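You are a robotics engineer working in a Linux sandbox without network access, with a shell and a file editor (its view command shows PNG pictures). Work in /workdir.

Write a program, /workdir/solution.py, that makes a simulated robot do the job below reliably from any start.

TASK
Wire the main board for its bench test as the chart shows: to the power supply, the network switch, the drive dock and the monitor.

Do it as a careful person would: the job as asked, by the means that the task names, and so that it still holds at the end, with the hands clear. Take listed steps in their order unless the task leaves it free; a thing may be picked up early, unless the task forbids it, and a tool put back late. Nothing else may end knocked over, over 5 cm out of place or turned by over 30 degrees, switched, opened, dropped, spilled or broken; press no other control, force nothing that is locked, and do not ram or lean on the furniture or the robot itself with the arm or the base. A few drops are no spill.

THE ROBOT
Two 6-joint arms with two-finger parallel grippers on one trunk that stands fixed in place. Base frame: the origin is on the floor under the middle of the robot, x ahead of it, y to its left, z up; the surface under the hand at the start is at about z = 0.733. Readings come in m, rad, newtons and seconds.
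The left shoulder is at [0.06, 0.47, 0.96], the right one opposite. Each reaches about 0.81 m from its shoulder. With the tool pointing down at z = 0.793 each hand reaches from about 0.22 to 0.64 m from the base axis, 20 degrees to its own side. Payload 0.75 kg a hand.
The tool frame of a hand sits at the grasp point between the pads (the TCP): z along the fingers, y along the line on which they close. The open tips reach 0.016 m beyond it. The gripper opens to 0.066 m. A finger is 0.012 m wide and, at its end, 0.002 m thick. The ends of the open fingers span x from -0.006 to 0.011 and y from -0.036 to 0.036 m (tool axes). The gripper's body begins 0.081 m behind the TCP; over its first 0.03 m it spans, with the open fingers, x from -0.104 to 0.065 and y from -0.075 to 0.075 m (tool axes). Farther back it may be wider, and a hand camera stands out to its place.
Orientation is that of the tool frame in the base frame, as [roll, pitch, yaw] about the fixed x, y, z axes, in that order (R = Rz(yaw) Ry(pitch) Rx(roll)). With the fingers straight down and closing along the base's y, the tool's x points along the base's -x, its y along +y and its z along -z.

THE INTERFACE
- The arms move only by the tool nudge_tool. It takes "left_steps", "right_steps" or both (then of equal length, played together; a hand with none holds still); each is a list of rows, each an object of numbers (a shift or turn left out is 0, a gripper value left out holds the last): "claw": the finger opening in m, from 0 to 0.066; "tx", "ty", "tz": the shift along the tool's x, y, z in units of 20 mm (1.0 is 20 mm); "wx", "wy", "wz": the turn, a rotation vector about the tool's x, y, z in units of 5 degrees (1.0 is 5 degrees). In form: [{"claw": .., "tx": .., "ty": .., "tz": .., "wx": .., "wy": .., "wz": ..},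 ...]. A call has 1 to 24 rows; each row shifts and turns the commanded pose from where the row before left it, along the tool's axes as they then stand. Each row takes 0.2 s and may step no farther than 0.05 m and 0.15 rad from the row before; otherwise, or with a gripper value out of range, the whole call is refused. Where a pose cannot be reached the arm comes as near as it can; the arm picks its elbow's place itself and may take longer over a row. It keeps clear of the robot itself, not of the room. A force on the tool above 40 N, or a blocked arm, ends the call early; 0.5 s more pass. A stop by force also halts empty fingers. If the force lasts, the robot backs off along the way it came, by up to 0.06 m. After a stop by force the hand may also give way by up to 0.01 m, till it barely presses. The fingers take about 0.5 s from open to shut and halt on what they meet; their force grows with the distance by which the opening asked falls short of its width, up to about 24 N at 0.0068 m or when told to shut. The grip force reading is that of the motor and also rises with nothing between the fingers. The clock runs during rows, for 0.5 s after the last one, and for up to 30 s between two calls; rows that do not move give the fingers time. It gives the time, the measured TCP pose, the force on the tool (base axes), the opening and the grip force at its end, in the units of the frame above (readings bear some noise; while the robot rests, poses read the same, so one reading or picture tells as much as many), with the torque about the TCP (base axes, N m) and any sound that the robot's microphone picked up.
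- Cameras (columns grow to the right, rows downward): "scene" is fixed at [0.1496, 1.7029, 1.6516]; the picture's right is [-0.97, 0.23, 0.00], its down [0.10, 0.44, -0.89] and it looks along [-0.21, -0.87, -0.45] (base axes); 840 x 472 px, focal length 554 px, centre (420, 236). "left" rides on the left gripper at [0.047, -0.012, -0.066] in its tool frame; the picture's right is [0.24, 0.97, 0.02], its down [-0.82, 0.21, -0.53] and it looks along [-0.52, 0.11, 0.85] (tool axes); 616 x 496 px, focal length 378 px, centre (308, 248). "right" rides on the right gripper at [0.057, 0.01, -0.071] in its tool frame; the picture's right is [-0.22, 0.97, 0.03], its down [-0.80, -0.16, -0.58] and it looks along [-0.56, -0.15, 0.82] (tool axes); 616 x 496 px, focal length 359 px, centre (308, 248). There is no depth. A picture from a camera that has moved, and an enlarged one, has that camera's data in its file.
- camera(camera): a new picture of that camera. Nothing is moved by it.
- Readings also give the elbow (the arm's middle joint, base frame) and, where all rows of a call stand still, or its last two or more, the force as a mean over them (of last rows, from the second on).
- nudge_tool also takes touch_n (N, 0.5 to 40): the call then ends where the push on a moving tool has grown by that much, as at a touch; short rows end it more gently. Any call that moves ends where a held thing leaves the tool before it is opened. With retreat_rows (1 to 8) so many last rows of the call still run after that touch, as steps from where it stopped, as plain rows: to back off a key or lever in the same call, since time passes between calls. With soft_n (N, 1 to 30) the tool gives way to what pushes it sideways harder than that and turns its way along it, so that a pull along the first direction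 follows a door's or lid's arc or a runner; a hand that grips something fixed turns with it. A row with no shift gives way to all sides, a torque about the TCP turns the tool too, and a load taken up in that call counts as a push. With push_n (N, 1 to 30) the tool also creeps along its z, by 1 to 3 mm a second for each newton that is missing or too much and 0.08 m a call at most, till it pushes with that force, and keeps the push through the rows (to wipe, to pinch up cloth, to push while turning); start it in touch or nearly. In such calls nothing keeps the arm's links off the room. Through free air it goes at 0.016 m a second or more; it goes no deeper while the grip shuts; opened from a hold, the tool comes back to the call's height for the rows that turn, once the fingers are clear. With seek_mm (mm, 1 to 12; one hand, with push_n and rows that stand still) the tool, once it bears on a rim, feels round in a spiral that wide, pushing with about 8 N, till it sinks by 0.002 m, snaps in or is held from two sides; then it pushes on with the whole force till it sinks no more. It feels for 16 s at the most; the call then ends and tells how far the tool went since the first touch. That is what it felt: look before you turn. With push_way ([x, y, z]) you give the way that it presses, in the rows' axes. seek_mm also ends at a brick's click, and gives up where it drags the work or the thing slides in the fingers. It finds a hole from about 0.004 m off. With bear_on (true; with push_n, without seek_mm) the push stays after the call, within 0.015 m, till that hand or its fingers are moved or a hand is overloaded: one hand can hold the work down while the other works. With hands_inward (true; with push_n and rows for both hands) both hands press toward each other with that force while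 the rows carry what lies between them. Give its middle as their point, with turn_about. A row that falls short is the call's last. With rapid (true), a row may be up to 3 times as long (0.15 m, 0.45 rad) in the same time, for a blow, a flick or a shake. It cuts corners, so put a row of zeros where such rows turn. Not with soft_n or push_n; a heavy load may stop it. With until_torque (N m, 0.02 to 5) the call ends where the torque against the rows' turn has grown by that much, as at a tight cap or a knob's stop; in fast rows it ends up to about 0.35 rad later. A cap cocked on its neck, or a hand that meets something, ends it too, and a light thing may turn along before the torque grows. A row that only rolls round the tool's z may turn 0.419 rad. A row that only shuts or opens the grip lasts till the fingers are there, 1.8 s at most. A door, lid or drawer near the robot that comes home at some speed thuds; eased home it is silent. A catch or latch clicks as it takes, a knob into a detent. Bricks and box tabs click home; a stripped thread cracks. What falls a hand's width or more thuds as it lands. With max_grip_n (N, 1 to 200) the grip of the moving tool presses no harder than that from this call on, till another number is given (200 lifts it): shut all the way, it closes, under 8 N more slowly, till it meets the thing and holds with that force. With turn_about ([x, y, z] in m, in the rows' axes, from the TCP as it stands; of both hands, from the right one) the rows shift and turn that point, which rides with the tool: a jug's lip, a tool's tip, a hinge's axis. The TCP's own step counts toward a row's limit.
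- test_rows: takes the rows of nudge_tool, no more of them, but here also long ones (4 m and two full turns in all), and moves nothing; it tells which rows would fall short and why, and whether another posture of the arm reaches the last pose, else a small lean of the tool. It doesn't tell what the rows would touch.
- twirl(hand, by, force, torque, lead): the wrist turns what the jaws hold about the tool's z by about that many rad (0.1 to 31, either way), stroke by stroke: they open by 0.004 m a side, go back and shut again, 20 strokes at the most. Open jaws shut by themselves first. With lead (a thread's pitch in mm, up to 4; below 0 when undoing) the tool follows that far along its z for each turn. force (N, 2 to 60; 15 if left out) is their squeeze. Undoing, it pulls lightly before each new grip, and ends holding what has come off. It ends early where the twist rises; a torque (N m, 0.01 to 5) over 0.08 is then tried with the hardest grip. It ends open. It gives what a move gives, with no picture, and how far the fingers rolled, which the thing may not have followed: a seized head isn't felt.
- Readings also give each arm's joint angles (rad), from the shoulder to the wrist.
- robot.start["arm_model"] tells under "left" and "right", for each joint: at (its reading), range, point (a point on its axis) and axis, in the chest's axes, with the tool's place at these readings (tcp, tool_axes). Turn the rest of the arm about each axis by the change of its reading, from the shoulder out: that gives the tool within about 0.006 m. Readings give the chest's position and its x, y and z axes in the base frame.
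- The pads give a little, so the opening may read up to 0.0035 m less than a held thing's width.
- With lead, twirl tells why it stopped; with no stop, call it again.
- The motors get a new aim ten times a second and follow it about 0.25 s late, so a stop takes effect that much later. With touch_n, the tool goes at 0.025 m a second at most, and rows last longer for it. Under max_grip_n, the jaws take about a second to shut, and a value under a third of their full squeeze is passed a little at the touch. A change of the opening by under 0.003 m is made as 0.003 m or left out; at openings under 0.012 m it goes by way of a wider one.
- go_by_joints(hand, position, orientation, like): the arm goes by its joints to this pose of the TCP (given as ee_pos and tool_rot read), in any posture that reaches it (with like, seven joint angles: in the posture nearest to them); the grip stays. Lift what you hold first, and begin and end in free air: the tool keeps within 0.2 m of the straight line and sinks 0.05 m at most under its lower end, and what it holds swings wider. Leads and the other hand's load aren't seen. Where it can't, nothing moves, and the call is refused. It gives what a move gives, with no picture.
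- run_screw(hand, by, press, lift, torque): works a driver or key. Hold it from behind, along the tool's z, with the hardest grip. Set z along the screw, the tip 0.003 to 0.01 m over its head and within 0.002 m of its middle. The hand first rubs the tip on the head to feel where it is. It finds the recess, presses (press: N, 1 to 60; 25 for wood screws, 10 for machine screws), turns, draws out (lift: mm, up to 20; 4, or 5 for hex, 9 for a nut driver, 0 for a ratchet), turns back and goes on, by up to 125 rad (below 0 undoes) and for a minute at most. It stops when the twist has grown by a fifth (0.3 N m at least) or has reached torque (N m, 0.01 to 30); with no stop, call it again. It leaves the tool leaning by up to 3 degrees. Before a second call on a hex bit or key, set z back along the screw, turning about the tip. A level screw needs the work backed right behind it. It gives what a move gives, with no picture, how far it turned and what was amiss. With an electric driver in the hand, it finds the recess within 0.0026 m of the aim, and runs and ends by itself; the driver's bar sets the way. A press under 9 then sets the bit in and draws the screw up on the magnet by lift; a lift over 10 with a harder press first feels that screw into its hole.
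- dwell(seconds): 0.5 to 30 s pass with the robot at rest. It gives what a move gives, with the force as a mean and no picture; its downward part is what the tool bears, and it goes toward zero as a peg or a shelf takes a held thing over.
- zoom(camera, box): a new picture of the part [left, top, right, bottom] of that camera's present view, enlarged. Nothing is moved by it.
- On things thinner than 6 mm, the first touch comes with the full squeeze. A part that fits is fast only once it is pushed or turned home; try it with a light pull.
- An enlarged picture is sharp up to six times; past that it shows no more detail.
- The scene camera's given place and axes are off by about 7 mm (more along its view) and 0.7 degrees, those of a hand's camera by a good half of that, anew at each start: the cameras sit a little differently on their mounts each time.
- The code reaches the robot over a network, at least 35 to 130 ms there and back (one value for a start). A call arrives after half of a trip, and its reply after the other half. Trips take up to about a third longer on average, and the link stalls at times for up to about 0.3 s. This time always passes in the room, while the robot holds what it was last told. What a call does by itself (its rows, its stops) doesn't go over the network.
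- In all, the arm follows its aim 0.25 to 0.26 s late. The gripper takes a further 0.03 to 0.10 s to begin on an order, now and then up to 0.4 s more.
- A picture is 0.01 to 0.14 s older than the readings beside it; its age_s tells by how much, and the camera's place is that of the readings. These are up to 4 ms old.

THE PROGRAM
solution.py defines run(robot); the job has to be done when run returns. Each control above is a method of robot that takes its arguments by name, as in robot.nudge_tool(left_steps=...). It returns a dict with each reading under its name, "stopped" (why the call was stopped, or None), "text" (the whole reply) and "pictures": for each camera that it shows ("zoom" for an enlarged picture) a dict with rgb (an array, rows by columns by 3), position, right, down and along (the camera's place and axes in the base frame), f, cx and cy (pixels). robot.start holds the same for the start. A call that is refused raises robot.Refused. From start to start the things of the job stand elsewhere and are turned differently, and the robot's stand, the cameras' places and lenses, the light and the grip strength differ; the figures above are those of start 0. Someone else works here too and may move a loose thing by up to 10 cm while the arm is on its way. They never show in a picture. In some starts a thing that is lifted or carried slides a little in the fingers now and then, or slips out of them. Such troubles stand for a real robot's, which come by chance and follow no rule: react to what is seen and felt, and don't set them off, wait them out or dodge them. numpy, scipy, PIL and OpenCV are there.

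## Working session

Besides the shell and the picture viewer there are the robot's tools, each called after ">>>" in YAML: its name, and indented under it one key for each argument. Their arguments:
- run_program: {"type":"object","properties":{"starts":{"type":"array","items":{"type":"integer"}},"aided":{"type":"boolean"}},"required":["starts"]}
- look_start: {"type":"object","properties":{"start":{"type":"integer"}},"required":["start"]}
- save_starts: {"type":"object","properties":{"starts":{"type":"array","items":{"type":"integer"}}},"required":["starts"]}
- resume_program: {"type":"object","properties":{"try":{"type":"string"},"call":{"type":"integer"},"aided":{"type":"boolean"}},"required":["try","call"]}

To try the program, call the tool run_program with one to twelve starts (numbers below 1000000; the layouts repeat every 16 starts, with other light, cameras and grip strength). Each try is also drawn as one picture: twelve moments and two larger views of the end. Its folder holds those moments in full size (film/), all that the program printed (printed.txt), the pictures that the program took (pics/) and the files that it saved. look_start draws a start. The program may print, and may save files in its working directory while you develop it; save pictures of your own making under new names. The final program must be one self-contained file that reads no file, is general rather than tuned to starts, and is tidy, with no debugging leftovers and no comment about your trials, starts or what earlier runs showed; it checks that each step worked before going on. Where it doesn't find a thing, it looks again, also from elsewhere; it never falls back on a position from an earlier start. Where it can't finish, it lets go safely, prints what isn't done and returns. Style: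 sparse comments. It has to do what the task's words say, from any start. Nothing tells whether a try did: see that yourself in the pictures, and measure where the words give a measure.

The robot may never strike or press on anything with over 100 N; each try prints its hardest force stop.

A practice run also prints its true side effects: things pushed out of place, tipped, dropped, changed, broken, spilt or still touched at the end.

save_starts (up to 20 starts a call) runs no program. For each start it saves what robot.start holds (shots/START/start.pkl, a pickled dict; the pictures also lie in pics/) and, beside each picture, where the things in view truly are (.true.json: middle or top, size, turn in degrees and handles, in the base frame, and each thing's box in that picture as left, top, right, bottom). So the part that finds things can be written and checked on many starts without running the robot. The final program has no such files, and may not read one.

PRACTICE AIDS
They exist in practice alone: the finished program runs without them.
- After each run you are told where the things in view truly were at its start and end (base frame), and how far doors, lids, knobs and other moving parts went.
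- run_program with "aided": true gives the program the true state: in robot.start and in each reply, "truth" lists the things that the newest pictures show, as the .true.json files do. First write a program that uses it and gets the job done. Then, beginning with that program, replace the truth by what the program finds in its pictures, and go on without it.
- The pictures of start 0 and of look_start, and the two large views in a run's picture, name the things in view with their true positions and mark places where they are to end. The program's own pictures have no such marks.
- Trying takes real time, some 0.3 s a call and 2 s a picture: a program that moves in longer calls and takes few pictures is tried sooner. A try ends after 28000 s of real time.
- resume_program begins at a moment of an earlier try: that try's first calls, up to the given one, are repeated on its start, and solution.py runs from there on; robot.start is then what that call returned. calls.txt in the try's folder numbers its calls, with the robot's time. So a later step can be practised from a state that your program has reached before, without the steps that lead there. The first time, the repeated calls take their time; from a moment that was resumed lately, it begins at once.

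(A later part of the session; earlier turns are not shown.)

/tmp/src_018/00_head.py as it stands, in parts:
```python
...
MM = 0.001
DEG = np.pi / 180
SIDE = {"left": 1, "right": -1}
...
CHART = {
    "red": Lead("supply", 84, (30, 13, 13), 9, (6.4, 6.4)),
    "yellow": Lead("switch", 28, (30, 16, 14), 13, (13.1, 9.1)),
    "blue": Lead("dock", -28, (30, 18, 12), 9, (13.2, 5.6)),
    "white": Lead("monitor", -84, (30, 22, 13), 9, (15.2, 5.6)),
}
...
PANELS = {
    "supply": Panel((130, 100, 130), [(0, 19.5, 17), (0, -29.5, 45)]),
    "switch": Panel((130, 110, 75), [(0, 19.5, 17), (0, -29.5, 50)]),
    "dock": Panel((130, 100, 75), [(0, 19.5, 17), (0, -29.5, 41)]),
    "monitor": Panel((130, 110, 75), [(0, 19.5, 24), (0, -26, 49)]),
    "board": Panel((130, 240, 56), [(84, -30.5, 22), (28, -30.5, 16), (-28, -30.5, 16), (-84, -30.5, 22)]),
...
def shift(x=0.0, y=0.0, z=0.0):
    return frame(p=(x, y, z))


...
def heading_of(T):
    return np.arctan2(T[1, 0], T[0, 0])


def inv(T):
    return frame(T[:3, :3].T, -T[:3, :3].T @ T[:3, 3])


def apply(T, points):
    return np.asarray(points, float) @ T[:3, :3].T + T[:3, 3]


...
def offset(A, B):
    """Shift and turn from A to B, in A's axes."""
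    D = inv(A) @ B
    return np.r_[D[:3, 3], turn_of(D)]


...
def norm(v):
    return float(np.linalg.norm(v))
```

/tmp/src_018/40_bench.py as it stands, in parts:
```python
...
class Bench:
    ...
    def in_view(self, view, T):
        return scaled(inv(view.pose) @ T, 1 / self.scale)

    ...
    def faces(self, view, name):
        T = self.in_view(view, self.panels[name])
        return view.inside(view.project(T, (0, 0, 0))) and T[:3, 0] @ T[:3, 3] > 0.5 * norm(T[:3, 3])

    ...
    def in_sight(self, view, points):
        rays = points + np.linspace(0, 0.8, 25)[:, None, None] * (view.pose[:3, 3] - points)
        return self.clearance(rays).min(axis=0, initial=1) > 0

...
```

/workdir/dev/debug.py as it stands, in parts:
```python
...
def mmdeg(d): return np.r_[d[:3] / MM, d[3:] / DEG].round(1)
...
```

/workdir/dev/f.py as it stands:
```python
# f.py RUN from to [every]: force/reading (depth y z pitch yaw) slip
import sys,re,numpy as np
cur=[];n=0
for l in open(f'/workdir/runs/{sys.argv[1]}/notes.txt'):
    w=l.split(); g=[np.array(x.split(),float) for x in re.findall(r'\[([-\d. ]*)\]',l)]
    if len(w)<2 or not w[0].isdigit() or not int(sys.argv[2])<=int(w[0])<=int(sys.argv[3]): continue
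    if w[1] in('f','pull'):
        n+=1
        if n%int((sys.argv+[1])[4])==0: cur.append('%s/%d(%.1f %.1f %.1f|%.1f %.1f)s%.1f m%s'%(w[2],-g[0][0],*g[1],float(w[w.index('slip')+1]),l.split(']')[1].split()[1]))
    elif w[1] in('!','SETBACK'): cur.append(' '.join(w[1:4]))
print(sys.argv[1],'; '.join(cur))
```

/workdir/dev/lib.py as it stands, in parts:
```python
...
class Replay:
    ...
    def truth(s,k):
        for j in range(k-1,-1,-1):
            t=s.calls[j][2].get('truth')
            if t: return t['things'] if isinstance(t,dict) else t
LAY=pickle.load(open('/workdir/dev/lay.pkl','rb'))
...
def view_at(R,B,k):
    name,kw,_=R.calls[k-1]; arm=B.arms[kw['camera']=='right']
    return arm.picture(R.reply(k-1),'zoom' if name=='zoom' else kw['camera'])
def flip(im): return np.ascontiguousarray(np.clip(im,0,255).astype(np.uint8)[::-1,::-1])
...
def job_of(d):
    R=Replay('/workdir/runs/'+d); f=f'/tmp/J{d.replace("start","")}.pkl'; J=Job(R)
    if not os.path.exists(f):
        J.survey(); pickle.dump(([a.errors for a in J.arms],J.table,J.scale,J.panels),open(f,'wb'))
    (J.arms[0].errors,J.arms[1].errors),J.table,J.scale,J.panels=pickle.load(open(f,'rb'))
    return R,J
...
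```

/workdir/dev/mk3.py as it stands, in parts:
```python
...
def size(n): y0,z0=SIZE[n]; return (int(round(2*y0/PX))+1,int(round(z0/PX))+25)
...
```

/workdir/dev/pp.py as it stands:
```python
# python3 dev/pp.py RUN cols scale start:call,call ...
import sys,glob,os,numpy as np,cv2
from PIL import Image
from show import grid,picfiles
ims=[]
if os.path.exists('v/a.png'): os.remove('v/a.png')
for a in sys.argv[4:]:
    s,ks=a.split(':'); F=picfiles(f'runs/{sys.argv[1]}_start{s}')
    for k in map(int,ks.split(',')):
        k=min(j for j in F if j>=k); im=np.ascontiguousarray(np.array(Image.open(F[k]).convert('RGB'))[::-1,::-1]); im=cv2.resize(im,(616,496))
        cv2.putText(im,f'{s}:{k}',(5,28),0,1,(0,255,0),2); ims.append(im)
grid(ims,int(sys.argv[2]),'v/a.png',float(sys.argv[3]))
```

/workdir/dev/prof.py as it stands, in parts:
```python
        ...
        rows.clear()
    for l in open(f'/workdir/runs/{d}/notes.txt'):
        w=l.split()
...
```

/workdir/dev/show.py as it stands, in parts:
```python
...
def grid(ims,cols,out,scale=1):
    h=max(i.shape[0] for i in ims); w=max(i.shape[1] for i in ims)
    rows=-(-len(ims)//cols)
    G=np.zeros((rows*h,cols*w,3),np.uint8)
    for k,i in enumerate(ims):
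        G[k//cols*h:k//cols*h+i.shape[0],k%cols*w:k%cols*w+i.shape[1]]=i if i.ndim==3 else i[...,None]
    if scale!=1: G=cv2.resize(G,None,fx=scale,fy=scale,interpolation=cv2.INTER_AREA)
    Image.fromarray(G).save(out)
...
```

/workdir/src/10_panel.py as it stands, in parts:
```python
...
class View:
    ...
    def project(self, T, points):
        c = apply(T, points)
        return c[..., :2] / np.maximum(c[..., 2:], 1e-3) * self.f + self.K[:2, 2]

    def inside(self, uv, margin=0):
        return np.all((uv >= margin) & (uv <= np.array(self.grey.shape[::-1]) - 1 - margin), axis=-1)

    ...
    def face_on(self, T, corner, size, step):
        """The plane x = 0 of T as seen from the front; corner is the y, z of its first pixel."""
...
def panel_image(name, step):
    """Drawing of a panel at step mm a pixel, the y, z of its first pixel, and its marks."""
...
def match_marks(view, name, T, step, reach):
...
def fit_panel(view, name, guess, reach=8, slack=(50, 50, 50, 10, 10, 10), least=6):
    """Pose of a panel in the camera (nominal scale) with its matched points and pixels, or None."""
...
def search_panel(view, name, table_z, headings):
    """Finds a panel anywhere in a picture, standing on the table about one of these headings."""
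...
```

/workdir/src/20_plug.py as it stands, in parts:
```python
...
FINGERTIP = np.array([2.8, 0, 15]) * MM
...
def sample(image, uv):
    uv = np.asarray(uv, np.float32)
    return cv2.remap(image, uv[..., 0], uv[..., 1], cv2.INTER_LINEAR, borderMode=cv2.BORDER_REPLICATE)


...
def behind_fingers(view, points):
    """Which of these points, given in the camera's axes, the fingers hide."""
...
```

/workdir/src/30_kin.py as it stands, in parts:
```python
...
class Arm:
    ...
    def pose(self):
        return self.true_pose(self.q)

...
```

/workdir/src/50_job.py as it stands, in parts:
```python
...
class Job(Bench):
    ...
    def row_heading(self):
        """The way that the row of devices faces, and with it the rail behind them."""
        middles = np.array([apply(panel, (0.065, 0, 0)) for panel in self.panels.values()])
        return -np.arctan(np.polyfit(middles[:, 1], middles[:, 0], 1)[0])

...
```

>>> resume_program:
  try: "018_start4"
  call: 239

```text
start 4: the program ran to its end; ended at 257 s after 40 calls; force stops 0; side effects: test yellow lead b is still touched; picture: runs/021_start4/film.png
truly, at the start (base frame, m): red lead middle [0.322, 0.199, 0.746]; red plug middle [0.448, 0.246, 0.75], turned -91.0 degrees; red plug middle [0.43, 0.168, 0.75], turned -73.0 degrees; yellow lead middle [0.314, -0.029, 0.746]; yellow plug middle [0.398, 0.067, 0.75], turned -61.0 degrees; yellow plug middle [0.44, -0.011, 0.751], turned -59.0 degrees; blue lead middle [0.358, -0.055, 0.747]; blue plug middle [0.487, -0.105, 0.749], turned -127.0 degrees; blue plug middle [0.4, -0.166, 0.749], turned -135.0 degrees; white lead middle [0.364, -0.338, 0.746]; white plug middle [0.458, -0.243, 0.75], turned -65.0 degrees; white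 plug middle [0.474, -0.319, 0.75], turned -55.0 degrees; drive dock middle [0.599, -0.296, 0.804], turned -92.0 degrees; test monitor middle [0.588, -0.434, 0.843], turned -88.0 degrees; main board test rig middle [0.607, -0.096, 0.771], turned -89.0 degrees; network switch middle [0.59, 0.114, 0.78], turned -87.0 degrees
truly, at the end (base frame, m): red lead middle [0.322, 0.199, 0.746]; red plug middle [0.448, 0.246, 0.75], turned -91.0 degrees; red plug middle [0.43, 0.168, 0.75], turned -73.0 degrees; yellow lead middle [0.413, 0.005, 0.765]; yellow plug middle [0.526, 0.089, 0.787], turned -79.0 degrees; yellow plug middle [0.533, -0.067, 0.787], turned -91.0 degrees; blue lead middle [0.382, -0.082, 0.757]; blue plug middle [0.53, -0.121, 0.787], turned -91.0 degrees; blue plug middle [0.404, -0.183, 0.749], turned -132.0 degrees; white lead middle [0.364, -0.338, 0.746]; white plug middle [0.458, -0.243, 0.75], turned -65.0 degrees; white plug middle [0.474, -0.319, 0.75], turned -55.0 degrees; main board test rig middle [0.609, -0.095, 0.771], turned -90.0 degrees; network switch middle [0.602, 0.103, 0.78], turned -80.0 degrees; drive dock middle [0.599, -0.296, 0.804], turned -92.0 degrees; wiring chart middle [0.826, -0.18, 0.868], turned -83.0 degrees
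```

```bash
cd /workdir && python3 dev/f.py 021_start4 0 90
```

```text
021_start4 -0/7(-11.8 -1.1 -0.1|0.2 0.2)s0.0 m14; 1/10(-10.1 -0.1 1.1|0.2 -0.2)s0.0 m14; 3/6(-10.1 -0.2 1.0|0.0 0.0)s0.0 m14; 5/12(-10.1 -0.2 0.1|0.3 -0.1)s0.0 m14; 6/10(-10.1 -0.2 0.0|0.3 0.1)s0.0 m14; 6/4(-9.2 -1.7 0.0|-0.5 1.3)s0.0 m15; 8/15(-6.5 -0.8 0.3|0.1 0.1)s0.0 m14; 10/14(-4.6 -0.7 0.2|0.4 -0.2)s0.0 m15; 12/19(-3.8 -0.5 0.0|0.4 -0.3)s0.0 m14; 13/20(-3.8 -0.5 0.0|0.4 -0.3)s0.0 m14; 15/3(-3.5 -0.5 -0.3|-0.4 -0.2)s0.0 m14; 17/23(-3.4 -0.4 -0.2|0.1 -0.2)s0.0 m15; 18/22(-1.2 -0.4 -1.6|-0.1 0.0)s0.0 m14; 21/27(-0.6 -0.3 -1.5|0.3 -0.0)s0.0 m15; 22/26(-0.4 -0.3 -1.6|0.1 -0.3)s0.0 m15; 25/25(-0.2 -0.3 -1.6|0.2 -0.2)s0.0 m15; 27/15(-0.1 -0.3 -1.5|0.2 -0.2)s0.0 m14; ! heard: snap; 28/23(2.1 -0.3 -1.2|-0.2 -0.1)s0.0 m14; 30/32(2.2 -0.4 -1.2|0.3 0.0)s0.0 m15
```

```bash
cd /workdir && for s in 2 3 4 5 7 8; do grep -m1 survey runs/018_start$s/notes.txt | tr -d "'(),[]"; done; python3 dev/pp.py 018 4 0.45 2:4,6,8,10,12,14,16,18
```

```text
36 survey 738.07 98.29 rdock 5 rmonitor 4 rboard 3 lswitch 2 lsupply 1 2
36 survey 744.87 94.80 rdock 5 rmonitor 4 lswitch 4 rboard 3 lboard 2 ldock 1 lsupply 1 2
36 survey 745.38 97.55 lswitch 6 rmonitor 3 rdock 3 lsupply 2 rboard 2 lboard 1 rsupply 1 2
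36 survey 738.43 99.63 lswitch 4 rboard 4 rdock 4 rmonitor 4 lboard 2 lsupply 2 2
36 survey 730.41 93.71 rdock 6 lboard 3 rboard 3 lswitch 3 rmonitor 3 lsupply 2 ldock 1 rswitch 1 2
36 survey 738.59 94.48 lboard 6 rdock 4 lswitch 4 rmonitor 3 ldock 3 rboard 2 lsupply 2 2
```

View /workdir/v/a.png

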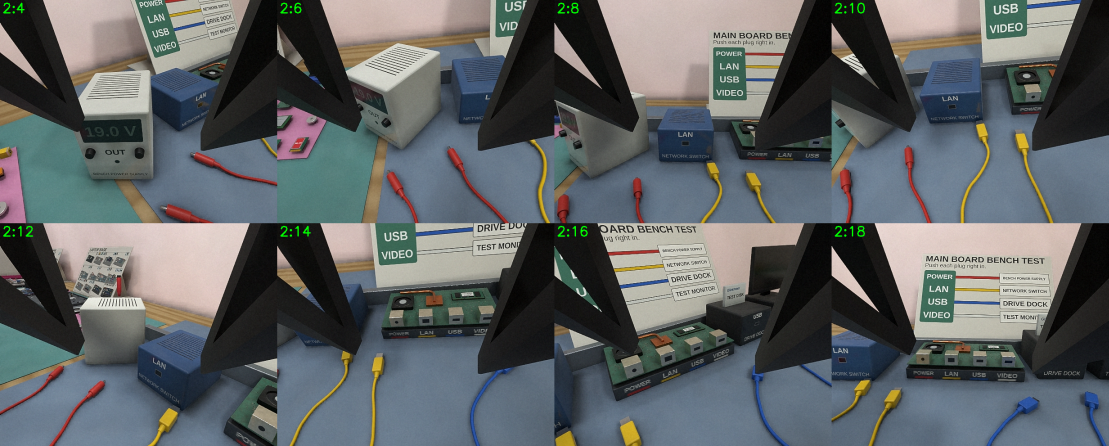

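```bash
cd /workdir/dev && cat > t.py <<'E'
exec(open('lib.py').read())
R,J=job_of('018_start2')
ims=[]
for k in (14,16,18):
    v=view_at(R,J,k)
    G=J.in_view(v,J.panels['board']@shift(.0105,.0148))
    for reach in (8,):
        f=fit_panel(v,'board',G,reach); f2=f and fit_panel(v,'board',f[0])
        print(k,reach,G[:3,3],f and len(f[1]),f2 and len(f2[1]),len(panel_image('board',.5)[2]),f and mmdeg(offset(G,f[0])),J.faces(v,'board'))
    T=f[0] if f else G
    p,q=match_marks(v,'board',T,.5,3); print(len(p),((q-p)*1000)[:,1:].round(1).T)
    im,(y0,z0),_=panel_image('board',.5)
    ims.append(np.clip(v.face_on(T,(y0*MM,z0*MM),im.shape[::-1],.5*MM)*1.5,0,255).astype(np.uint8))
    print(search_panel(v,'board',J.table,[heading_of(J.panels['board'])]) is not None)
ims.append((im*255).astype(np.uint8)); grid(ims,2,'../v/a.png',1)
E
python3 t.py
```

```text
14 8 [-0.05  0.03  0.33] 27 27 30 [-0.4 -1.2  2.7 -0.1  0.1  1.3] True
27 [[ 0.   0.2  0.1 -0.3 -0.3 -0.1 -0.1 -0.   0.  -0.3 -0.1 -0.   0.1 -0.1 -0.1 -0.   0.1  0.   0.3  0.1  0.1  0.   0.1  0.   0.1 -0.   0.2]
 [ 0.5  0.3  0.   0.1  0.3  0.5  0.4  0.2  0.3  0.1  0.2  0.1  0.1  0.3  0.3  0.2  0.2  0.3  0.2  0.2  0.3  0.3  0.2 -0.  -0.  -0.   0. ]]
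True
16 8 [ 0.02 -0.03  0.3 ] 30 30 30 [-1.1 -1.4  3.  -0.4 -0.2  0.9] True
30 [[ 0.2  0.3  0.2 -0.1 -0.1 -0.  -0.1  0.   0.1 -0.1  0.1  0.1  0.2 -0.  -0.1  0.1  0.2  0.1  0.3  0.2  0.2  0.3  0.3  0.2  0.2  0.4  0.   0.   0.  -0.1]
 [ 0.3  0.2  0.2  0.2  0.3  0.2  0.2  0.2  0.2  0.2  0.2  0.2  0.2  0.2  0.2  0.2  0.2  0.2  0.2  0.2  0.2  0.2  0.2  0.2  0.4  0.3  0.   0.   0.  -0. ]]
True
18 8 [ 0.01 -0.05  0.34] 30 30 30 [-0.  -0.6  4.7 -0.3 -0.   1.3] True
30 [[-0.   0.2  0.1 -0.1 -0.3 -0.1 -0.2 -0.2 -0.1 -0.3 -0.1  0.1  0.1 -0.1 -0.3 -0.1  0.1  0.   0.1  0.   0.   0.2  0.2  0.1  0.1  0.2  0.1  0.  -0.  -0. ]
 [ 0.2  0.  -0.   0.2  0.2  0.2  0.2  0.2  0.1 -0.1  0.3  0.2  0.1  0.1  0.1  0.2  0.2  0.2  0.1  0.1  0.1  0.1  0.2  0.3  0.3  0.1  0.   0.   0.   0. ]]
True
```

View /workdir/v/a.png

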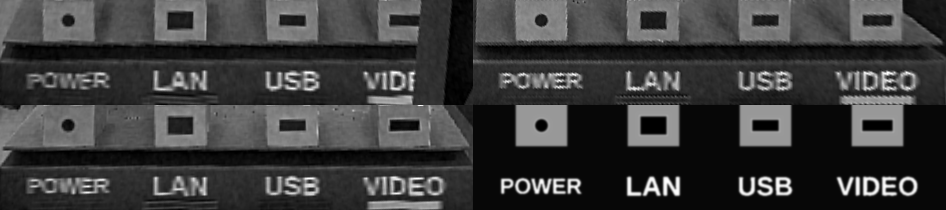

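```bash
cd /workdir/dev && cat tp.py && cat > t.py <<'E'
exec(open('lib.py').read())
R=Replay('/workdir/runs/018_start2')
for t in R.truth(348):
    if 'yellow' in t['name']: print(t)
E
python3 t.py | cut -c1-700
```

```text
# truth of plugs: tp.py RUN colour call...
import pickle,sys
start,calls,_=pickle.load(open(f'/workdir/runs/{sys.argv[1]}/log.pkl','rb'))
for k in map(int,sys.argv[3:]):
    while not calls[k-1][2].get('truth'): k-=1
    T=calls[k-1][2]['truth']; T=T['things'] if isinstance(T,dict) else T
    print(k,[(t['centre'],t.get('yaw',-90)+90,t.get('tilt'),t.get('foot_top_z')) for t in T if t['name']==sys.argv[2]+' plug'])
{'name': 'yellow lead', 'centre': [0.355, 0.121, 0.749], 'corners': [[0.303, 0.184, 0.739], [0.365, 0.047, 0.75], [0.487, 0.047, 0.781], [0.371, 0.27, 0.749]], 'top_z': 0.781}
{'name': 'yellow plug', 'centre': [0.388, 0.287, 0.745], 'size': [0.016, 0.014, 0.052], 'yaw': -45.0, 'tilt': 80, 'foot_top_z': [0.734, 0.757]}
{'name': 'yellow plug', 'centre': [0.511, 0.046, 0.78], 'size': [0.016, 0.014, 0.052], 'yaw': -93.0, 'tilt': 90, 'foot_top_z': [0.773, 0.788]}
```

```bash
cd /workdir/dev && cat > mklying.py <<'E'
# dataset of picks: run, colour, find view call, refit calls, true pose numbers
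exec(open('lib.py').read())
import re
out=[]
for d in sys.argv[1:]:
    R,J=job_of(d); cur=None; seen=[]
    for l in open(f'/workdir/runs/{d}/notes.txt'):
        w=l.split()
        if len(w)<2: continue
        if w[1]=='=====': cur=dict(run=d,colour=w[-1],find=[],refit=[],q=[])
        elif cur and w[1] in CHART: cur['find'].append(int(w[0]))
        elif cur and w[1]=='lying':
            cur['refit'].append(int(w[0])); cur['q'].append(float(w[2]))
            if len(cur['refit'])==1:
                v=view_at(R,J,int(w[0])); p=apply(v.arm.pose,FINGERTIP)
                T=[t for k in cur['find']+cur['refit'] for t in R.truth(k) if t['name']==cur['colour']+' plug']
                if not T: continue
                t=min(T[::-1],key=lambda t:norm((t['centre']-p)[:2])); cur['true']=t; cur['miss']=norm((t['centre']-p)[:2])
                if all(norm(np.subtract(t['centre'],s))>.003 for s in seen): out.append(cur); seen.append(t['centre'])
                pitch=90-t.get('tilt',90); w_,h_,L=t['size']; H=np.ptp(t['foot_top_z'])
                r=np.arange(0,46); cur['pitch']=pitch; cur['roll']=r[np.argmin(abs(L*abs(np.sin(pitch*DEG))+(w_*np.sin(r*DEG)+h_*np.cos(r*DEG))*np.cos(pitch*DEG)-H))]
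                cur['foot']=(t['foot_top_z'][0]-J.table)*1000
pickle.dump(out,open('lying.pkl','wb'))
for d in sys.argv[1:]:
    print(d,'; '.join('%d%s p%d r%d f%.0f q%.1f%s'%(c['refit'][0],c['colour'][0],c['pitch'],c['roll'],c['foot'],c['q'][0],' MISS'*int(c['miss']>.04)) for c in out if c['run']==d))
E
python3 mklying.py 014_start0 014_start1 018_start{2,3,4,5,7,8}
```

```text
014_start0 42r p0 r0 f-2 q1.0; 140w p0 r0 f-2 q1.0; 197y p0 r0 f-2 q1.0; 277b p3 r0 f-2 q1.0; 301y p0 r0 f-2 q1.0; 329y p3 r0 f-2 q0.9; 433b p0 r0 f-2 q1.0; 458b p0 r0 f-2 q1.0; 547r p1 r5 f-3 q1.0; 581r p7 r11 f-4 q1.0; 653r p8 r19 f-5 q1.0; 735r p13 r13 f-5 q1.0; 768w p0 r0 f-2 q1.0; 795b p0 r0 f-2 q0.9; 857w p0 r0 f-2 q0.9; 960r p7 r6 f-4 q1.0; 1015r p10 r15 f-5 q1.0; 1076r p9 r14 f-5 q1.0
014_start1 43y p0 r0 f-1 q0.9; 159b p0 r0 f-1 q1.0; 305b p0 r0 f-1 q1.0; 425b p0 r0 f-1 q0.9; 571r p0 r11 f-2 q0.9; 758w p0 r0 f-1 q1.0; 823y p0 r0 f-1 q1.0; 906r p0 r5 f-2 q0.9; 1010b p0 r0 f-1 q1.0; 1283w p0 r0 f-1 q1.0; 1309b p0 r0 f-1 q0.9; 1377b p0 r0 f-1 q1.0; 1421b p0 r0 f-1 q1.0; 1443w p0 r0 f-1 q1.0; 1584w p3 r2 f-2 q1.0; 2102b p0 r0 f-1 q0.8; 2337b p0 r0 f-1 q1.0
018_start2 42y p0 r0 f-2 q0.5; 161y p0 r0 f-2 q0.7; 244y p0 r0 f-2 q1.0; 351y p10 r1 f-4 q0.5; 371b p0 r0 f-2 q0.0; 397b p0 r0 f-2 q0.9; 470r p0 r0 f-2 q1.0; 632r p1 r1 f-2 q0.2 MISS; 644w p0 r0 f-2 q0.8; 777r p0 r0 f-2 q1.0; 884b p0 r0 f-2 q0.7; 1016w p0 r0 f-2 q0.9; 1075w p13 r1 f-4 q0.0; 1104r p0 r0 f-2 q0.0 MISS
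018_start3 42y p0 r0 f-3 q1.0; 141y p0 r0 f-3 q1.0; 210b p0 r0 f-3 q0.9; 334w p0 r0 f-3 q0.8; 415r p0 r5 f-3 q1.0; 522r p0 r11 f-4 q1.0; 691r p0 r45 f-5 q0.9; 991r p0 r45 f-5 q1.0; 1056w p0 r0 f-3 q0.9; 1086b p2 r1 f-3 q0.9; 1184b p2 r1 f-3 q1.0; 1215b p1 r4 f-3 q1.0; 1322w p13 r5 f-5 q0.8; 1388w p13 r22 f-5 q1.0; 1424w p7 r24 f-4 q0.6; 1458w p8 r25 f-4 q1.0; 1491w p7 r24 f-4 q1.0; 1569w p6 r23 f-4 q1.0; 1625w p6 r27 f-4 q1.0; 1717r p0 r45 f-5 q1.0; 1785w p8 r21 f-4 q0.9
018_start4 42y p0 r0 f-2 q1.0; 132b p0 r0 f-2 q1.0; 215y p6 r0 f-3 q0.8; 371w p0 r0 f-2 q1.0; 507b p0 r0 f-2 q0.9; 568w p0 r0 f-2 q0.8; 624w p22 r6 f-5 q0.9; 674w p22 r3 f-5 q0.9; 687w p16 r17 f-4 q0.4; 747y p-1 r0 f34 q0.1 MISS; 755r p0 r0 f-2 q1.0; 850r p24 r3 f-6 q0.4; 971r p0 r0 f-2 q1.0; 1359r p24 r22 f-4 q0.2; 1375r p8 r19 f-5 q1.0; 1410r p2 r1 f-2 q1.0; 1513r p27 r15 f-7 q0.2; 1561w p24 r0 f-5 q1.0; 1740r p27 r15 f-7 q0.2
018_start5 42y p0 r0 f-2 q1.0; 154y p0 r0 f-2 q1.0; 219r p0 r0 f-2 q1.0; 333r p0 r10 f-3 q1.0; 594w p0 r0 f-2 q0.9; 669b p0 r0 f-2 q1.0; 784b p0 r0 f-2 q1.0; 857w p0 r0 f-2 q1.0; 913w p7 r0 f-3 q1.0; 973w p7 r0 f-3 q1.0; 1090w p8 r0 f-3 q1.0; 1170w p8 r0 f-3 q1.0; 1363w p8 r1 f-3 q1.0
018_start7 44b p0 r0 f-2 q1.0; 160b p0 r0 f-2 q0.9; 282r p0 r5 f-3 q1.0; 570y p0 r0 f-2 q1.0; 675r p1 r19 f-4 q1.0; 953r p5 r17 f-4 q1.0; 1240w p0 r0 f-2 q1.0; 1278w p3 r2 f-3 q1.0; 1304w p4 r0 f-3 q1.0; 1344w p0 r0 f-2 q0.8; 1423w p0 r0 f-2 q1.0; 1485y p0 r0 f-2 q1.0; 1589y p0 r0 f-2 q1.0; 1670y p-4 r2 f30 q0.4; 1680y p-18 r1 f19 q0.0; 1696r p3 r8 f-3 q1.0; 1819r p6 r6 f-4 q1.0; 2112r p11 r2 f-4 q1.0; 2400w p2 r0 f-2 q1.0; 2512w p1 r1 f-2 q1.0; 2667y p0 r0 f-2 q0.6; 2751r p9 r5 f-4 q1.0; 3146y p0 r0 f-2 q1.0; 3545w p2 r1 f-3 q1.0; 3599y p-1 r0 f33 q0.2; 3619r p19 r4 f-5 q0.9; 3782r p17 r0 f-5 q1.0
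018_start8 42y p0 r0 f-1 q1.0; 144y p0 r0 f-1 q1.0; 231b p0 r0 f-1 q1.0; 309b p0 r0 f-1 q0.8; 398r p0 r5 f-2 q1.0; 497r p0 r11 f-2 q1.0; 569r p9 r16 f-4 q1.0; 839w p0 r0 f-1 q0.8
```

```bash
cd /workdir && python3 dev/s.py 018_start8 | sed -n '6,9p' | cut -c1-200; awk '$1>=600 && $1<=832 && $2=="f"' runs/018_start8/notes.txt | awk 'NR%6==1' | sed 's/\[ */[/g; s/  */ /g' | sed 's/slip.*side//' | cut -c1-100; cd dev; cat > t.py <<'E'
exec(open('lib.py').read())
for k in range(16):
    L=LAY[k]; print(k,L if k==0 and 0 else ' '.join('%s(%.0f %.0f %.0f)'%(n[:3],T[0,3]*1e3,T[1,3]*1e3,heading_of(T)/DEG) for n,T in L['panels'].items())) if 'panels' in L else print(L.keys())
E
python3 t.py | head -3
```

```text
388 board-red looks:1 L10/0.4 hold:17 line:5 f:15x23N d1.5 dev[36 -13 -5] !: snap
490 supply-red looks:1 L25/1.8 @551 SETBACK the supply is no longer where it was
561 supply-red looks:1 L25/1.6 line:11 f:76x19N d-4.7 dev[159 141 -1] @790 SETBACK the plug slipped out of the fingers
792 supply-red looks:16 @827 SETBACK its plug was not found
622 f 4 [-7 0 4] 0.64 2 [-10.6 -0.9 -1.7 -0. -0.6] dev [-0.7 0.2 0.4]  0.00
634 f 3 [-3 2 -5] 0.74 2 [-10.1 -1.3 -2.8 0.2 -0.5] dev [-0.9 0.5 0.7]  0.00
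650 f 4 [-6 -1 4] 0.80 2 [-13.5 -0.5 -2.7 0.2 1.3] dev [1.3 -0.3 -1. ]  0.00
668 f 3 [-9 0 7] 0.63 0 [-10.2 -1.5 -0.9 -0.2 -0.7] dev [1.1 -0.2 -1.1]  0.00
680 f 3 [-10 -1 6] 0.60 0 [-10.1 -1.2 -1. -0.1 -0.6] dev [1.1 -0.2 -1.1]  0.00
698 f 5 [-11 0 7] 1.00 0 [-7.4 0.1 0.3 -0.1 -0.3] dev [1.1 -0.2 -1.1]  -1.38
710 f 3 [-9 -2 3] 1.00 0 [-5.4 -0.1 -0.1 0.1 -0. ] dev [1.1 -0.2 -1.1]  -0.00
722 f 9 [-9 -2 -2] 0.94 0 [-4.7 -0.3 0.6 -0.2 0.3] dev [10.1 2.1 -1.1]  0.07
734 f 8 [-10 -3 1] 0.97 0 [-4.7 -0.3 -0.1 -0.3 0.1] dev [42.8 7.6 -1.1]  0.00
746 f 18 [-25 -2 3] 0.84 0 [-4.7 -0.3 -1.9 0.5 0.1] dev [62.6 20.3 -1.1]  0.00
758 f 26 [-31 -1 2] 1.00 0 [-4.7 -0.3 0.4 -0.6 1. ] dev [73.2 39.5 -1.1]  0.10
770 f 26 [-25 -3 -1] 0.00 0 [-4.7 -0.3 1.7 -3.2 -2.2] dev [105.9 96.3 -1.1]  0.00
782 f 21 [-23 -5 -2] 0.00 0 [-4.7 -0.3 2.7 -3.6 -2.5] dev [142.4 130.2 -1.1]  0.00Traceback (most recent call last):
  File "/workdir/dev/t.py", line 3, in <module>
    L=LAY[k]; print(k,L if k==0 and 0 else ' '.join('%s(%.0f %.0f %.0f)'%(n[:3],T[0,3]*1e3,T[1,3]*1e3,heading_of(T)/DEG) for n,T in L['panels'].items())) if 'panels' in L else print(L.keys())
                                                                                                                                                                                      ^^^^^^
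AttributeError: 'tuple' object has no attribute 'keys'
```

```bash
cd /workdir; cat dev/plan.py | head -30; cd dev; cat > t.py <<'E'
exec(open('lib.py').read())
F=sorted(glob.glob('../runs/018_start8/film/*.png')); print([f[-9:] for f in F])
ims=[np.array(Image.open(F[k]).convert('RGB')) for k in (0,7,8,11)]; print(ims[0].shape)
grid(ims,2,'../v/a.png',0.75)
E
rm -f ../v/a.png; python3 t.py
```

```text
exec(open('lib.py').read())
os.chdir('/workdir')
R=Replay('runs/013_start0')
for k in eval(sys.argv[1]):
    P,plugs=LAY[k][:2]
    if len(P)<5: continue
    J=Job(R); J.panels=dict(P); J.table=min(p['foot_top_z'][0] for p in plugs); J.scale=(P['board'][2,3]-J.table)/.044
    for c in CHART:
        J.allot(c,[J.lying(c,p['centre'],(p['yaw']+90)*DEG)@shift(.022) for p in plugs if p['name'].startswith(c)])
    out=[]
    while end:=J.next_end(5):
        bl=[o for o,T in J.loose.items() if o!=end and J.shifted[o]<3 and J.in_the_way(end,T)>.4]
        e=bl[0] if bl else end
        (J.shifted if bl else J.tries)[e]+=1
        plans=(J.plans_to_clear if bl else J.plans_to_plug)(e,J.loose[e])
        c,g,place=min(plans,key=lambda p:p[0],default=(np.inf,None,None))
        if c==np.inf: out.append(f'{e.colour[0]}{e.name[:2]}:FAIL'); J.tries[e]+=2; continue
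        out.append(f"{'clr-' if bl else ''}{e.colour[0]}{e.name[:2]}:{g.arm.hand[0].upper()}{np.arccos(-g.grip[2,2])/DEG:.0f}/{c:.0f}"+('' if place is None else '>(%.0f,%.0f)'%tuple((place-J.loose[e])[:2,3]/MM)))
        if place is None: J.plugged.add(e); J.loose.pop(e)
        else: J.loose[e]=place; J.shifted[e]+=not bl
    print(k,' '.join(out))
['00_0s.png', '1_41s.png', '2_89s.png', '_142s.png', '_195s.png', '_269s.png', '_369s.png', '_511s.png', '_668s.png', '_829s.png', '_968s.png', '1124s.png']
(400, 640, 3)
```

View /workdir/v/a.png

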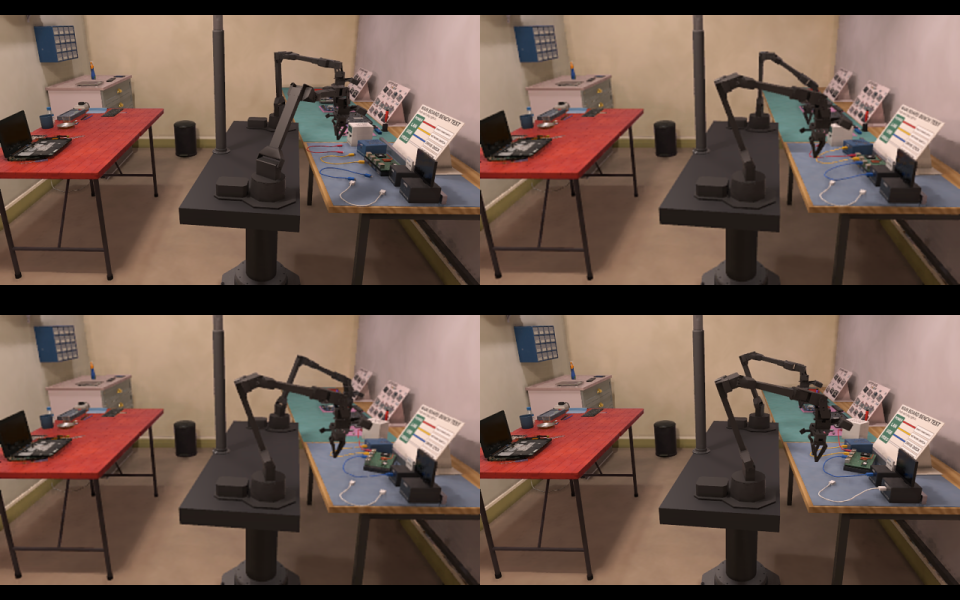

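```bash
cd /workdir/dev; cat > t.py <<'E'
exec(open('lib.py').read())
ims=[]
for k in range(16):
    P,plugs=LAY[k][:2]
    im=np.full((190,420,3),255,np.uint8); px=lambda p:np.c_[210-np.atleast_2d(p)[:,1]*330,190-(np.atleast_2d(p)[:,0]-.27)*330].astype(np.int32)
    for n,T in P.items():
        w=PANELS[n].size[1]/2e3; cv2.polylines(im,[px(apply(T,[(0,w,0),(.13,w,0),(.13,-w,0),(0,-w,0)]))],True,(0,0,0))
    for p in plugs:
        c={'r':(220,0,0),'y':(200,170,0),'b':(0,0,220),'w':(130,130,130)}[p['name'][0]]; a=(p['yaw']+90)*DEG; d=np.array([np.cos(a),np.sin(a),0])*.025
        cv2.arrowedLine(im,*map(tuple,px([p['centre']-d,p['centre']+d]).tolist()),c,2,tipLength=.3)
    cv2.putText(im,str(k)+(' sup %.2f %.2f %.0f'%(*P['supply'][:2,3],heading_of(P['supply'])/DEG) if 'supply' in P else ''),(3,14),0,.45,(0,100,0)); im[-1]=im[:,-1]=0; ims.append(im)
grid(ims,3,'../v/a.png',1)
E
rm -f ../v/a.png; python3 t.py; cp ../v/a.png ../v/b.png; cd ..; python3 dev/pp.py 018 3 0.55 8:4,6,12,722,746,770
```

```text
(no output)
```

View /workdir/v/b.png

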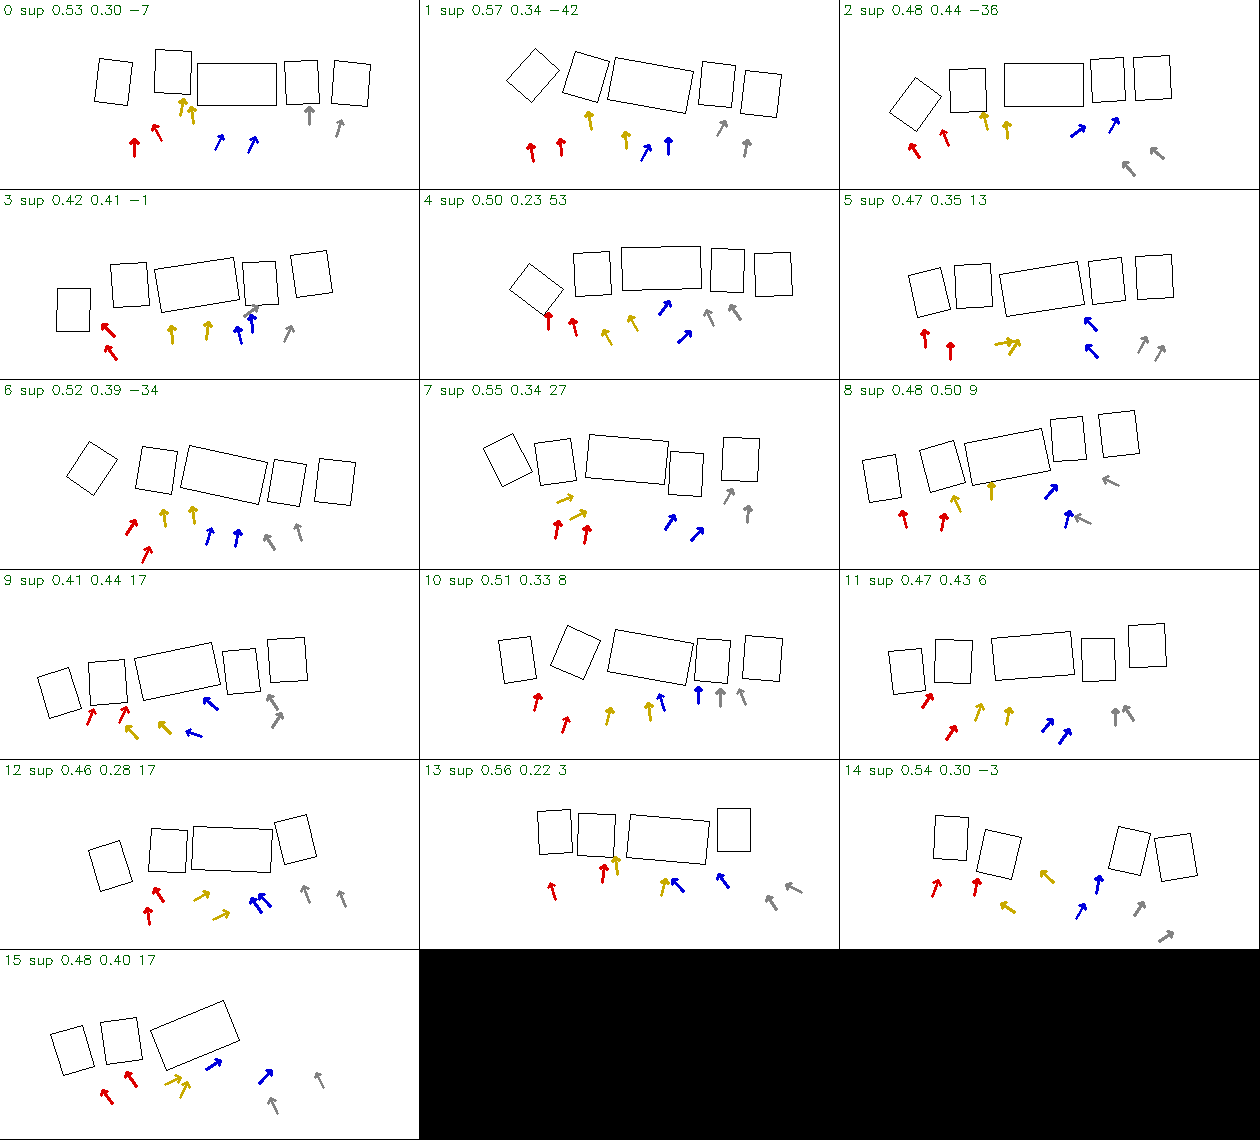

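View /workdir/v/a.png

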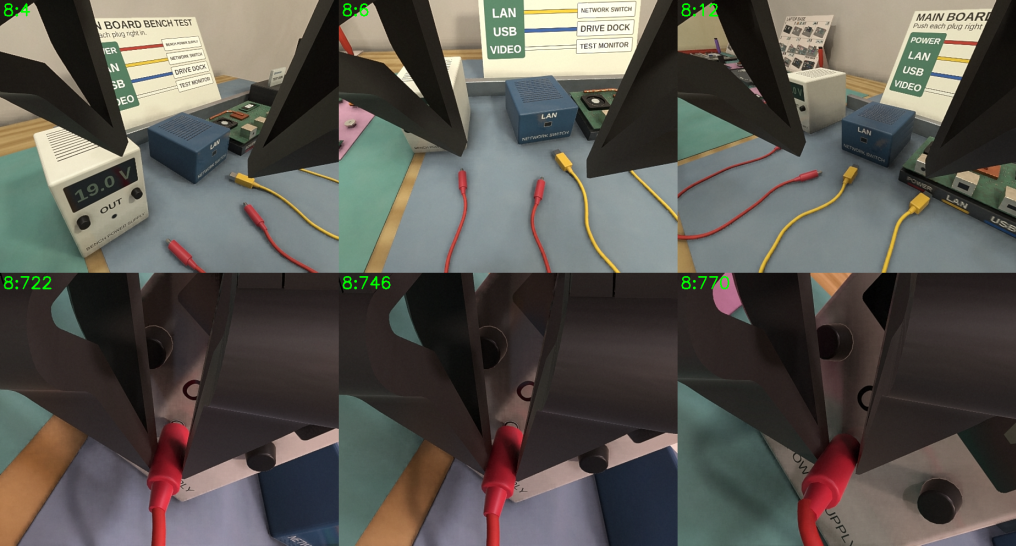

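```bash
cd /workdir/dev; ls ../runs | tr '\n' ' '; cat > t.py <<'E'
exec(open('lib.py').read())
ims=[]
for d,ks in (('018_start8',(4,6,12,820,826)),):
    R,J=job_of(d)
    K=[k for k in sorted(R.files) if 792<k<830]
    print([(k,view_at(R,J,k).pose[:2,3].round(2).tolist()) for k in K])
    for k in K:
        v=view_at(R,J,k)
        if v.pose[1,3]>.33: ims.append(flip(v.rgb))
grid(ims[:4],2,'../v/a.png',.7)
E
rm -f ../v/a.png; python3 t.py
```

```text
002_start1 003_start0 004_start0 005_start0 005_start1 005_start10 005_start11 005_start2 005_start3 005_start4 005_start5 005_start6 005_start7 005_start8 005_start9 006_start13 007_start0 007_start1 008_start1 008_start4 008_start6 009_start1 009_start4 009_start6 010_start0 011_start0 012_start0 013_start0 014_start0 014_start1 015_start1 016_start1 017_start1 018_start2 018_start3 018_start4 018_start5 018_start7 018_start8 019_start4 020_start4 021_start4 [(795, [0.55, 0.6]), (797, [0.53, 0.63]), (799, [0.49, 0.68]), (801, [0.4, 0.52]), (803, [0.55, 0.65]), (805, [0.37, 0.72]), (807, [0.42, 0.62]), (809, [0.42, 0.26]), (811, [0.29, 0.33]), (813, [0.33, 0.17]), (815, [0.44, 0.16]), (817, [0.32, 0.21]), (819, [0.34, 0.05]), (821, [0.33, 0.05]), (823, [0.42, 0.08]), (827, [0.33, 0.04]), (829, [0.32, -0.09])]
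```

View /workdir/v/a.png

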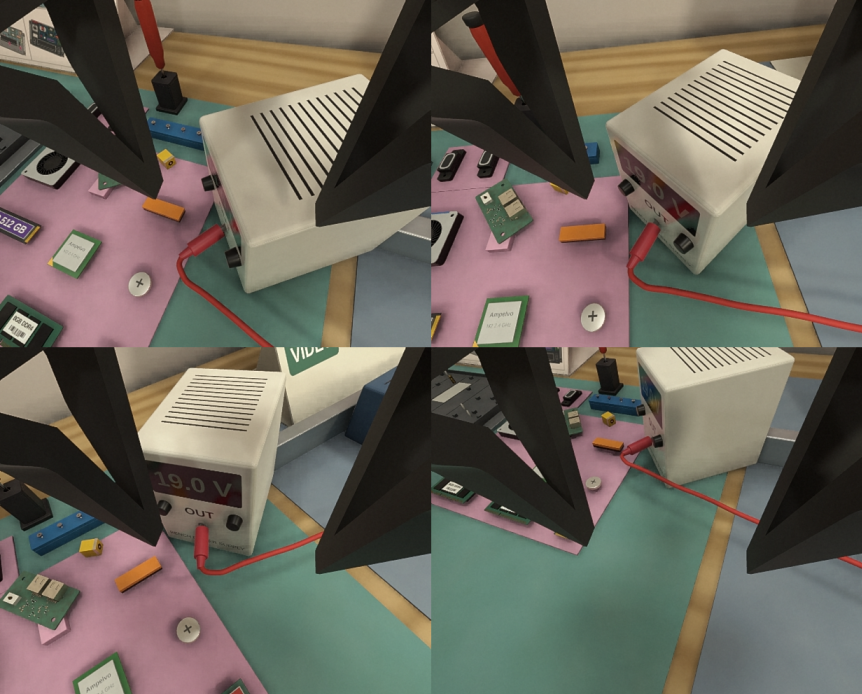

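```bash
cd /workdir/dev; cat > t.py <<'E'
exec(open('lib.py').read())
ims=[]
for d in ('014_start0','018_start3','018_start4','018_start7','018_start8','018_start2'):
    R,J=job_of(d)
    X,Y=np.meshgrid(np.arange(.85,.2,-.002),np.arange(.65,-.6,-.002),indexing='ij'); P=np.stack([X,Y,X*0+J.table],-1)
    acc=np.zeros(X.shape+(3,)); W=np.zeros(X.shape)
    for k in [k for k in sorted(R.files) if k<=36]:
        v=view_at(R,J,k); c=apply(inv(v.pose),P); uv=v.project(np.eye(4),c)
        ok=v.inside(uv)&(c[...,2]>.05)&~behind_fingers(v,c.reshape(-1,3)).reshape(X.shape)
        ok=cv2.erode(ok.astype(np.uint8),np.ones((7,7)))>0
        vis=cv2.resize(J.in_sight(v,P[::5,::5].reshape(-1,3)).reshape(X[::5,::5].shape).astype(np.float32),X.shape[::-1])
        w=ok*(vis+1e-3)/np.linalg.norm(c,axis=2)**4
        acc+=w[...,None]*sample(v.rgb,uv); W+=w
    im=np.clip(1.3*acc/(W[...,None]+1e-9),0,255).astype(np.uint8)
    px=lambda p:np.c_[(.65-p[:,1])*500,(.85-p[:,0])*500].astype(np.int32)
    for n,T in J.panels.items():
        w=PANELS[n].size[1]/2e3; cv2.fillPoly(im,[px(apply(T,np.array([(0,w,0),(.13,w,0),(.13,-w,0),(0,-w,0)])*J.scale))],(255,255,255))
    cv2.putText(im,d[-1]+' row %.0f s %.2f'%(J.row_heading()/DEG,J.scale),(3,318),0,.6,(0,255,0),2); ims.append(im)
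grid(ims,2,'../v/a.png',1)
E
rm -f ../v/a.png; python3 t.py
```

```text
(no output)
```

View /workdir/v/a.png

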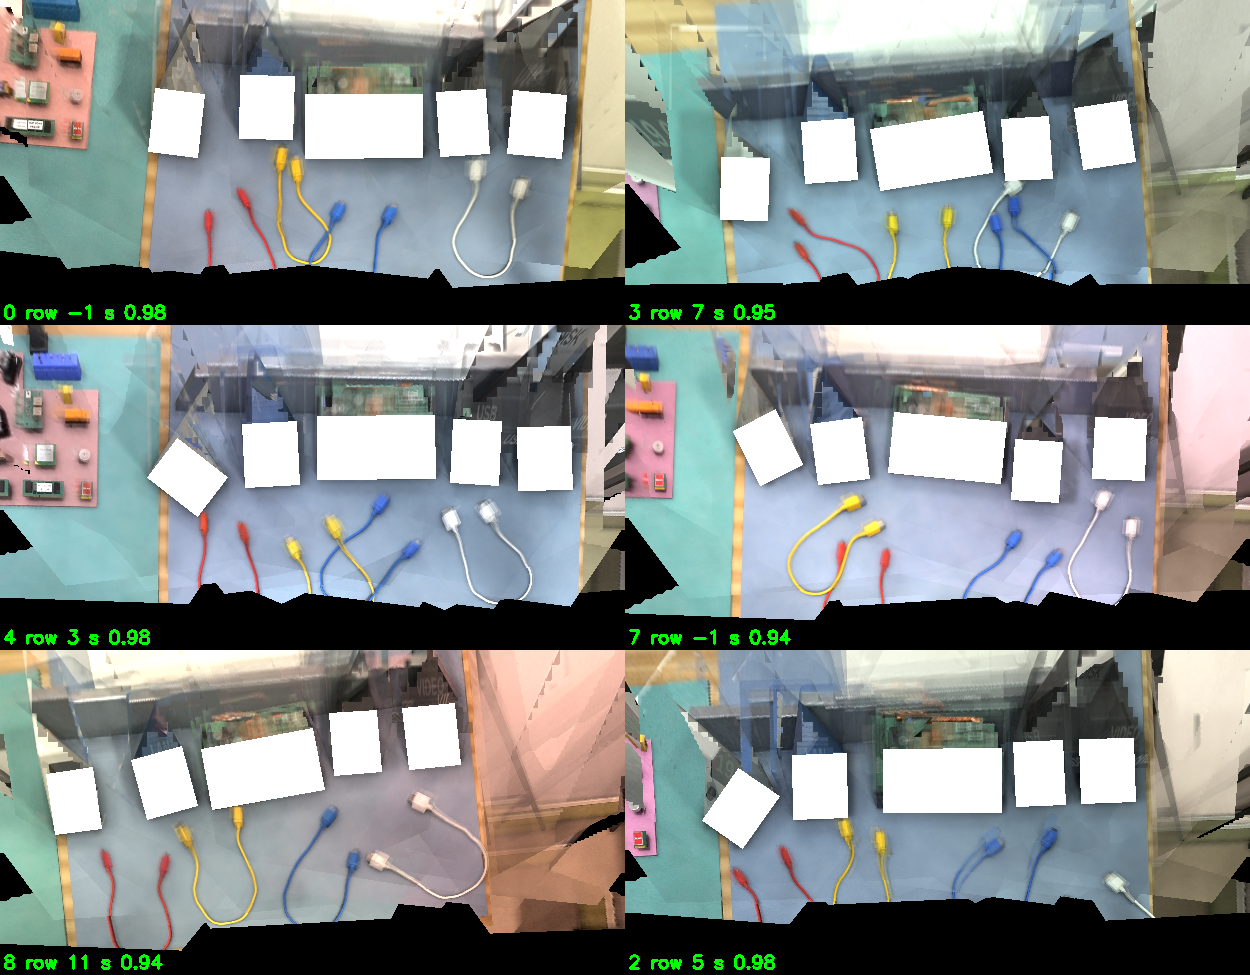

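```bash
cd /workdir/dev; python3 s.py 018_start8 | sed -n '2,6p' | cut -c1-130; cat > t.py <<'E'
exec(open('lib.py').read())
import re
for d in ('018_start8','018_start3','018_start5'):
    R,J=job_of(d); N=[l.split() for l in open(f'../runs/{d}/notes.txt')]; L=open(f'../runs/{d}/notes.txt').read().split('\n')
    for i,w in enumerate(N):
        if len(w)>1 and w[1]=='pressing' and int(w[0])<700:
            k=int(w[0]); hand=[h for h in SIDE if h+'_steps' in R.calls[k-1][1]][0]; p0=np.array(R.calls[k-1][2][hand+'_ee_pos'])
            h=[l for l in L[:i] if ' hold ' in l][-1]
            out=[]
            for w2,l in zip(N[i:],L[i:]):
                if w2[1]=='=====': break
                if w2[1]=='f':
                    r=R.calls[int(w2[0])-2][2]; g=re.findall(r'\[([^\]]*)\]',l)
                    out.append('%sN:%.0f'%(w2[2],float(g[2].split()[0])))
                    last=r; kk=int(w2[0])
            nxt=[c[2] for c in R.calls[k:kk+1] if hand+'_ee_pos' in c[2]]
            print(d[-1],k,hand,re.findall(r'\[([^\]]*)\]',h)[0],' '.join(out[4::2]),((np.array(nxt[-1][hand+'_ee_pos'])-p0)*1e3,nxt[-1][hand+'_force']) if nxt else None)
E
python3 t.py | tr -s ' '
```

```text
36 board-yellow looks:1 L20/0.0 hold:19 line:4 f:21x21N d0.5 dev[25 -3 -11] !: snap
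137 switch-yellow looks:1 L20/0.0 line:3 f:26x32N d0.4 dev[34 -7 3]
222 board-blue looks:1 L30/0.4 line:4 f:18x23N d1.5 dev[36 -15 -5] !: snap
302 dock-blue looks:1 R35/5.5 line:3 f:23x18N d0.1 dev[3 -1 1] !: snap stopped in row 1 (right hand): the force on 
388 board-red looks:1 L10/0.4 hold:17 line:5 f:15x23N d1.5 dev[36 -13 -5] !: snap
8 82 right 14.17 -79.35 14.25 5N:-0 8N:-0 10N:0 14N:-0 17N:-0 18N:6 16N:16 16N:25 21N:25 (array([-0.2, -0.2, -0.3]), [-0.1, -0.1, 26.8])
8 445 right 14.17 -79.35 13.75 8N:36 11N:36 15N:36 18N:36 21N:36 23N:36 (array([ 0. , -0.1, -0.2]), [-2.5, -1.5, 26.0])
3 71 right 14.22 -79.64 9.95 5N:-0 6N:-0 7N:-0 4N:-0 8N:-0 12N:-0 15N:0 18N:-0 19N:5 19N:12 20N:19 (array([ 6.1, -5.1, 0. ]), [-1.1, -2.7, 29.8])
3 249 left 14.23 26.55 13.78 4N:18 7N:19 8N:18 11N:19 5N:18 9N:19 13N:19 15N:19 19N:19 22N:19 25N:19 29N:19 29N:24 30N:25 (array([ 1.2, -1. , 0.2]), [-2.0, 0.2, 1.9])
3 478 right 14.23 26.55 13.78 3N:26 6N:26 9N:26 11N:26 14N:26 (array([0., 0., 0.]), [4.9, 3.4, 25.2])
5 83 right 14.95 -83.69 13.67 4N:-0 5N:0 8N:0 10N:0 13N:0 17N:0 21N:0 22N:3 21N:10 21N:18 22N:18 (array([ 4.8, -3.6, -0.3]), [-2.0, -1.0, 1.8])
5 267 right 14.95 27.91 13.67 4N:18 3N:19 7N:18 11N:18 14N:19 18N:19 22N:19 24N:18 (array([ 0. , -0.1, 0. ]), [-2.0, -3.1, 25.8])
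```

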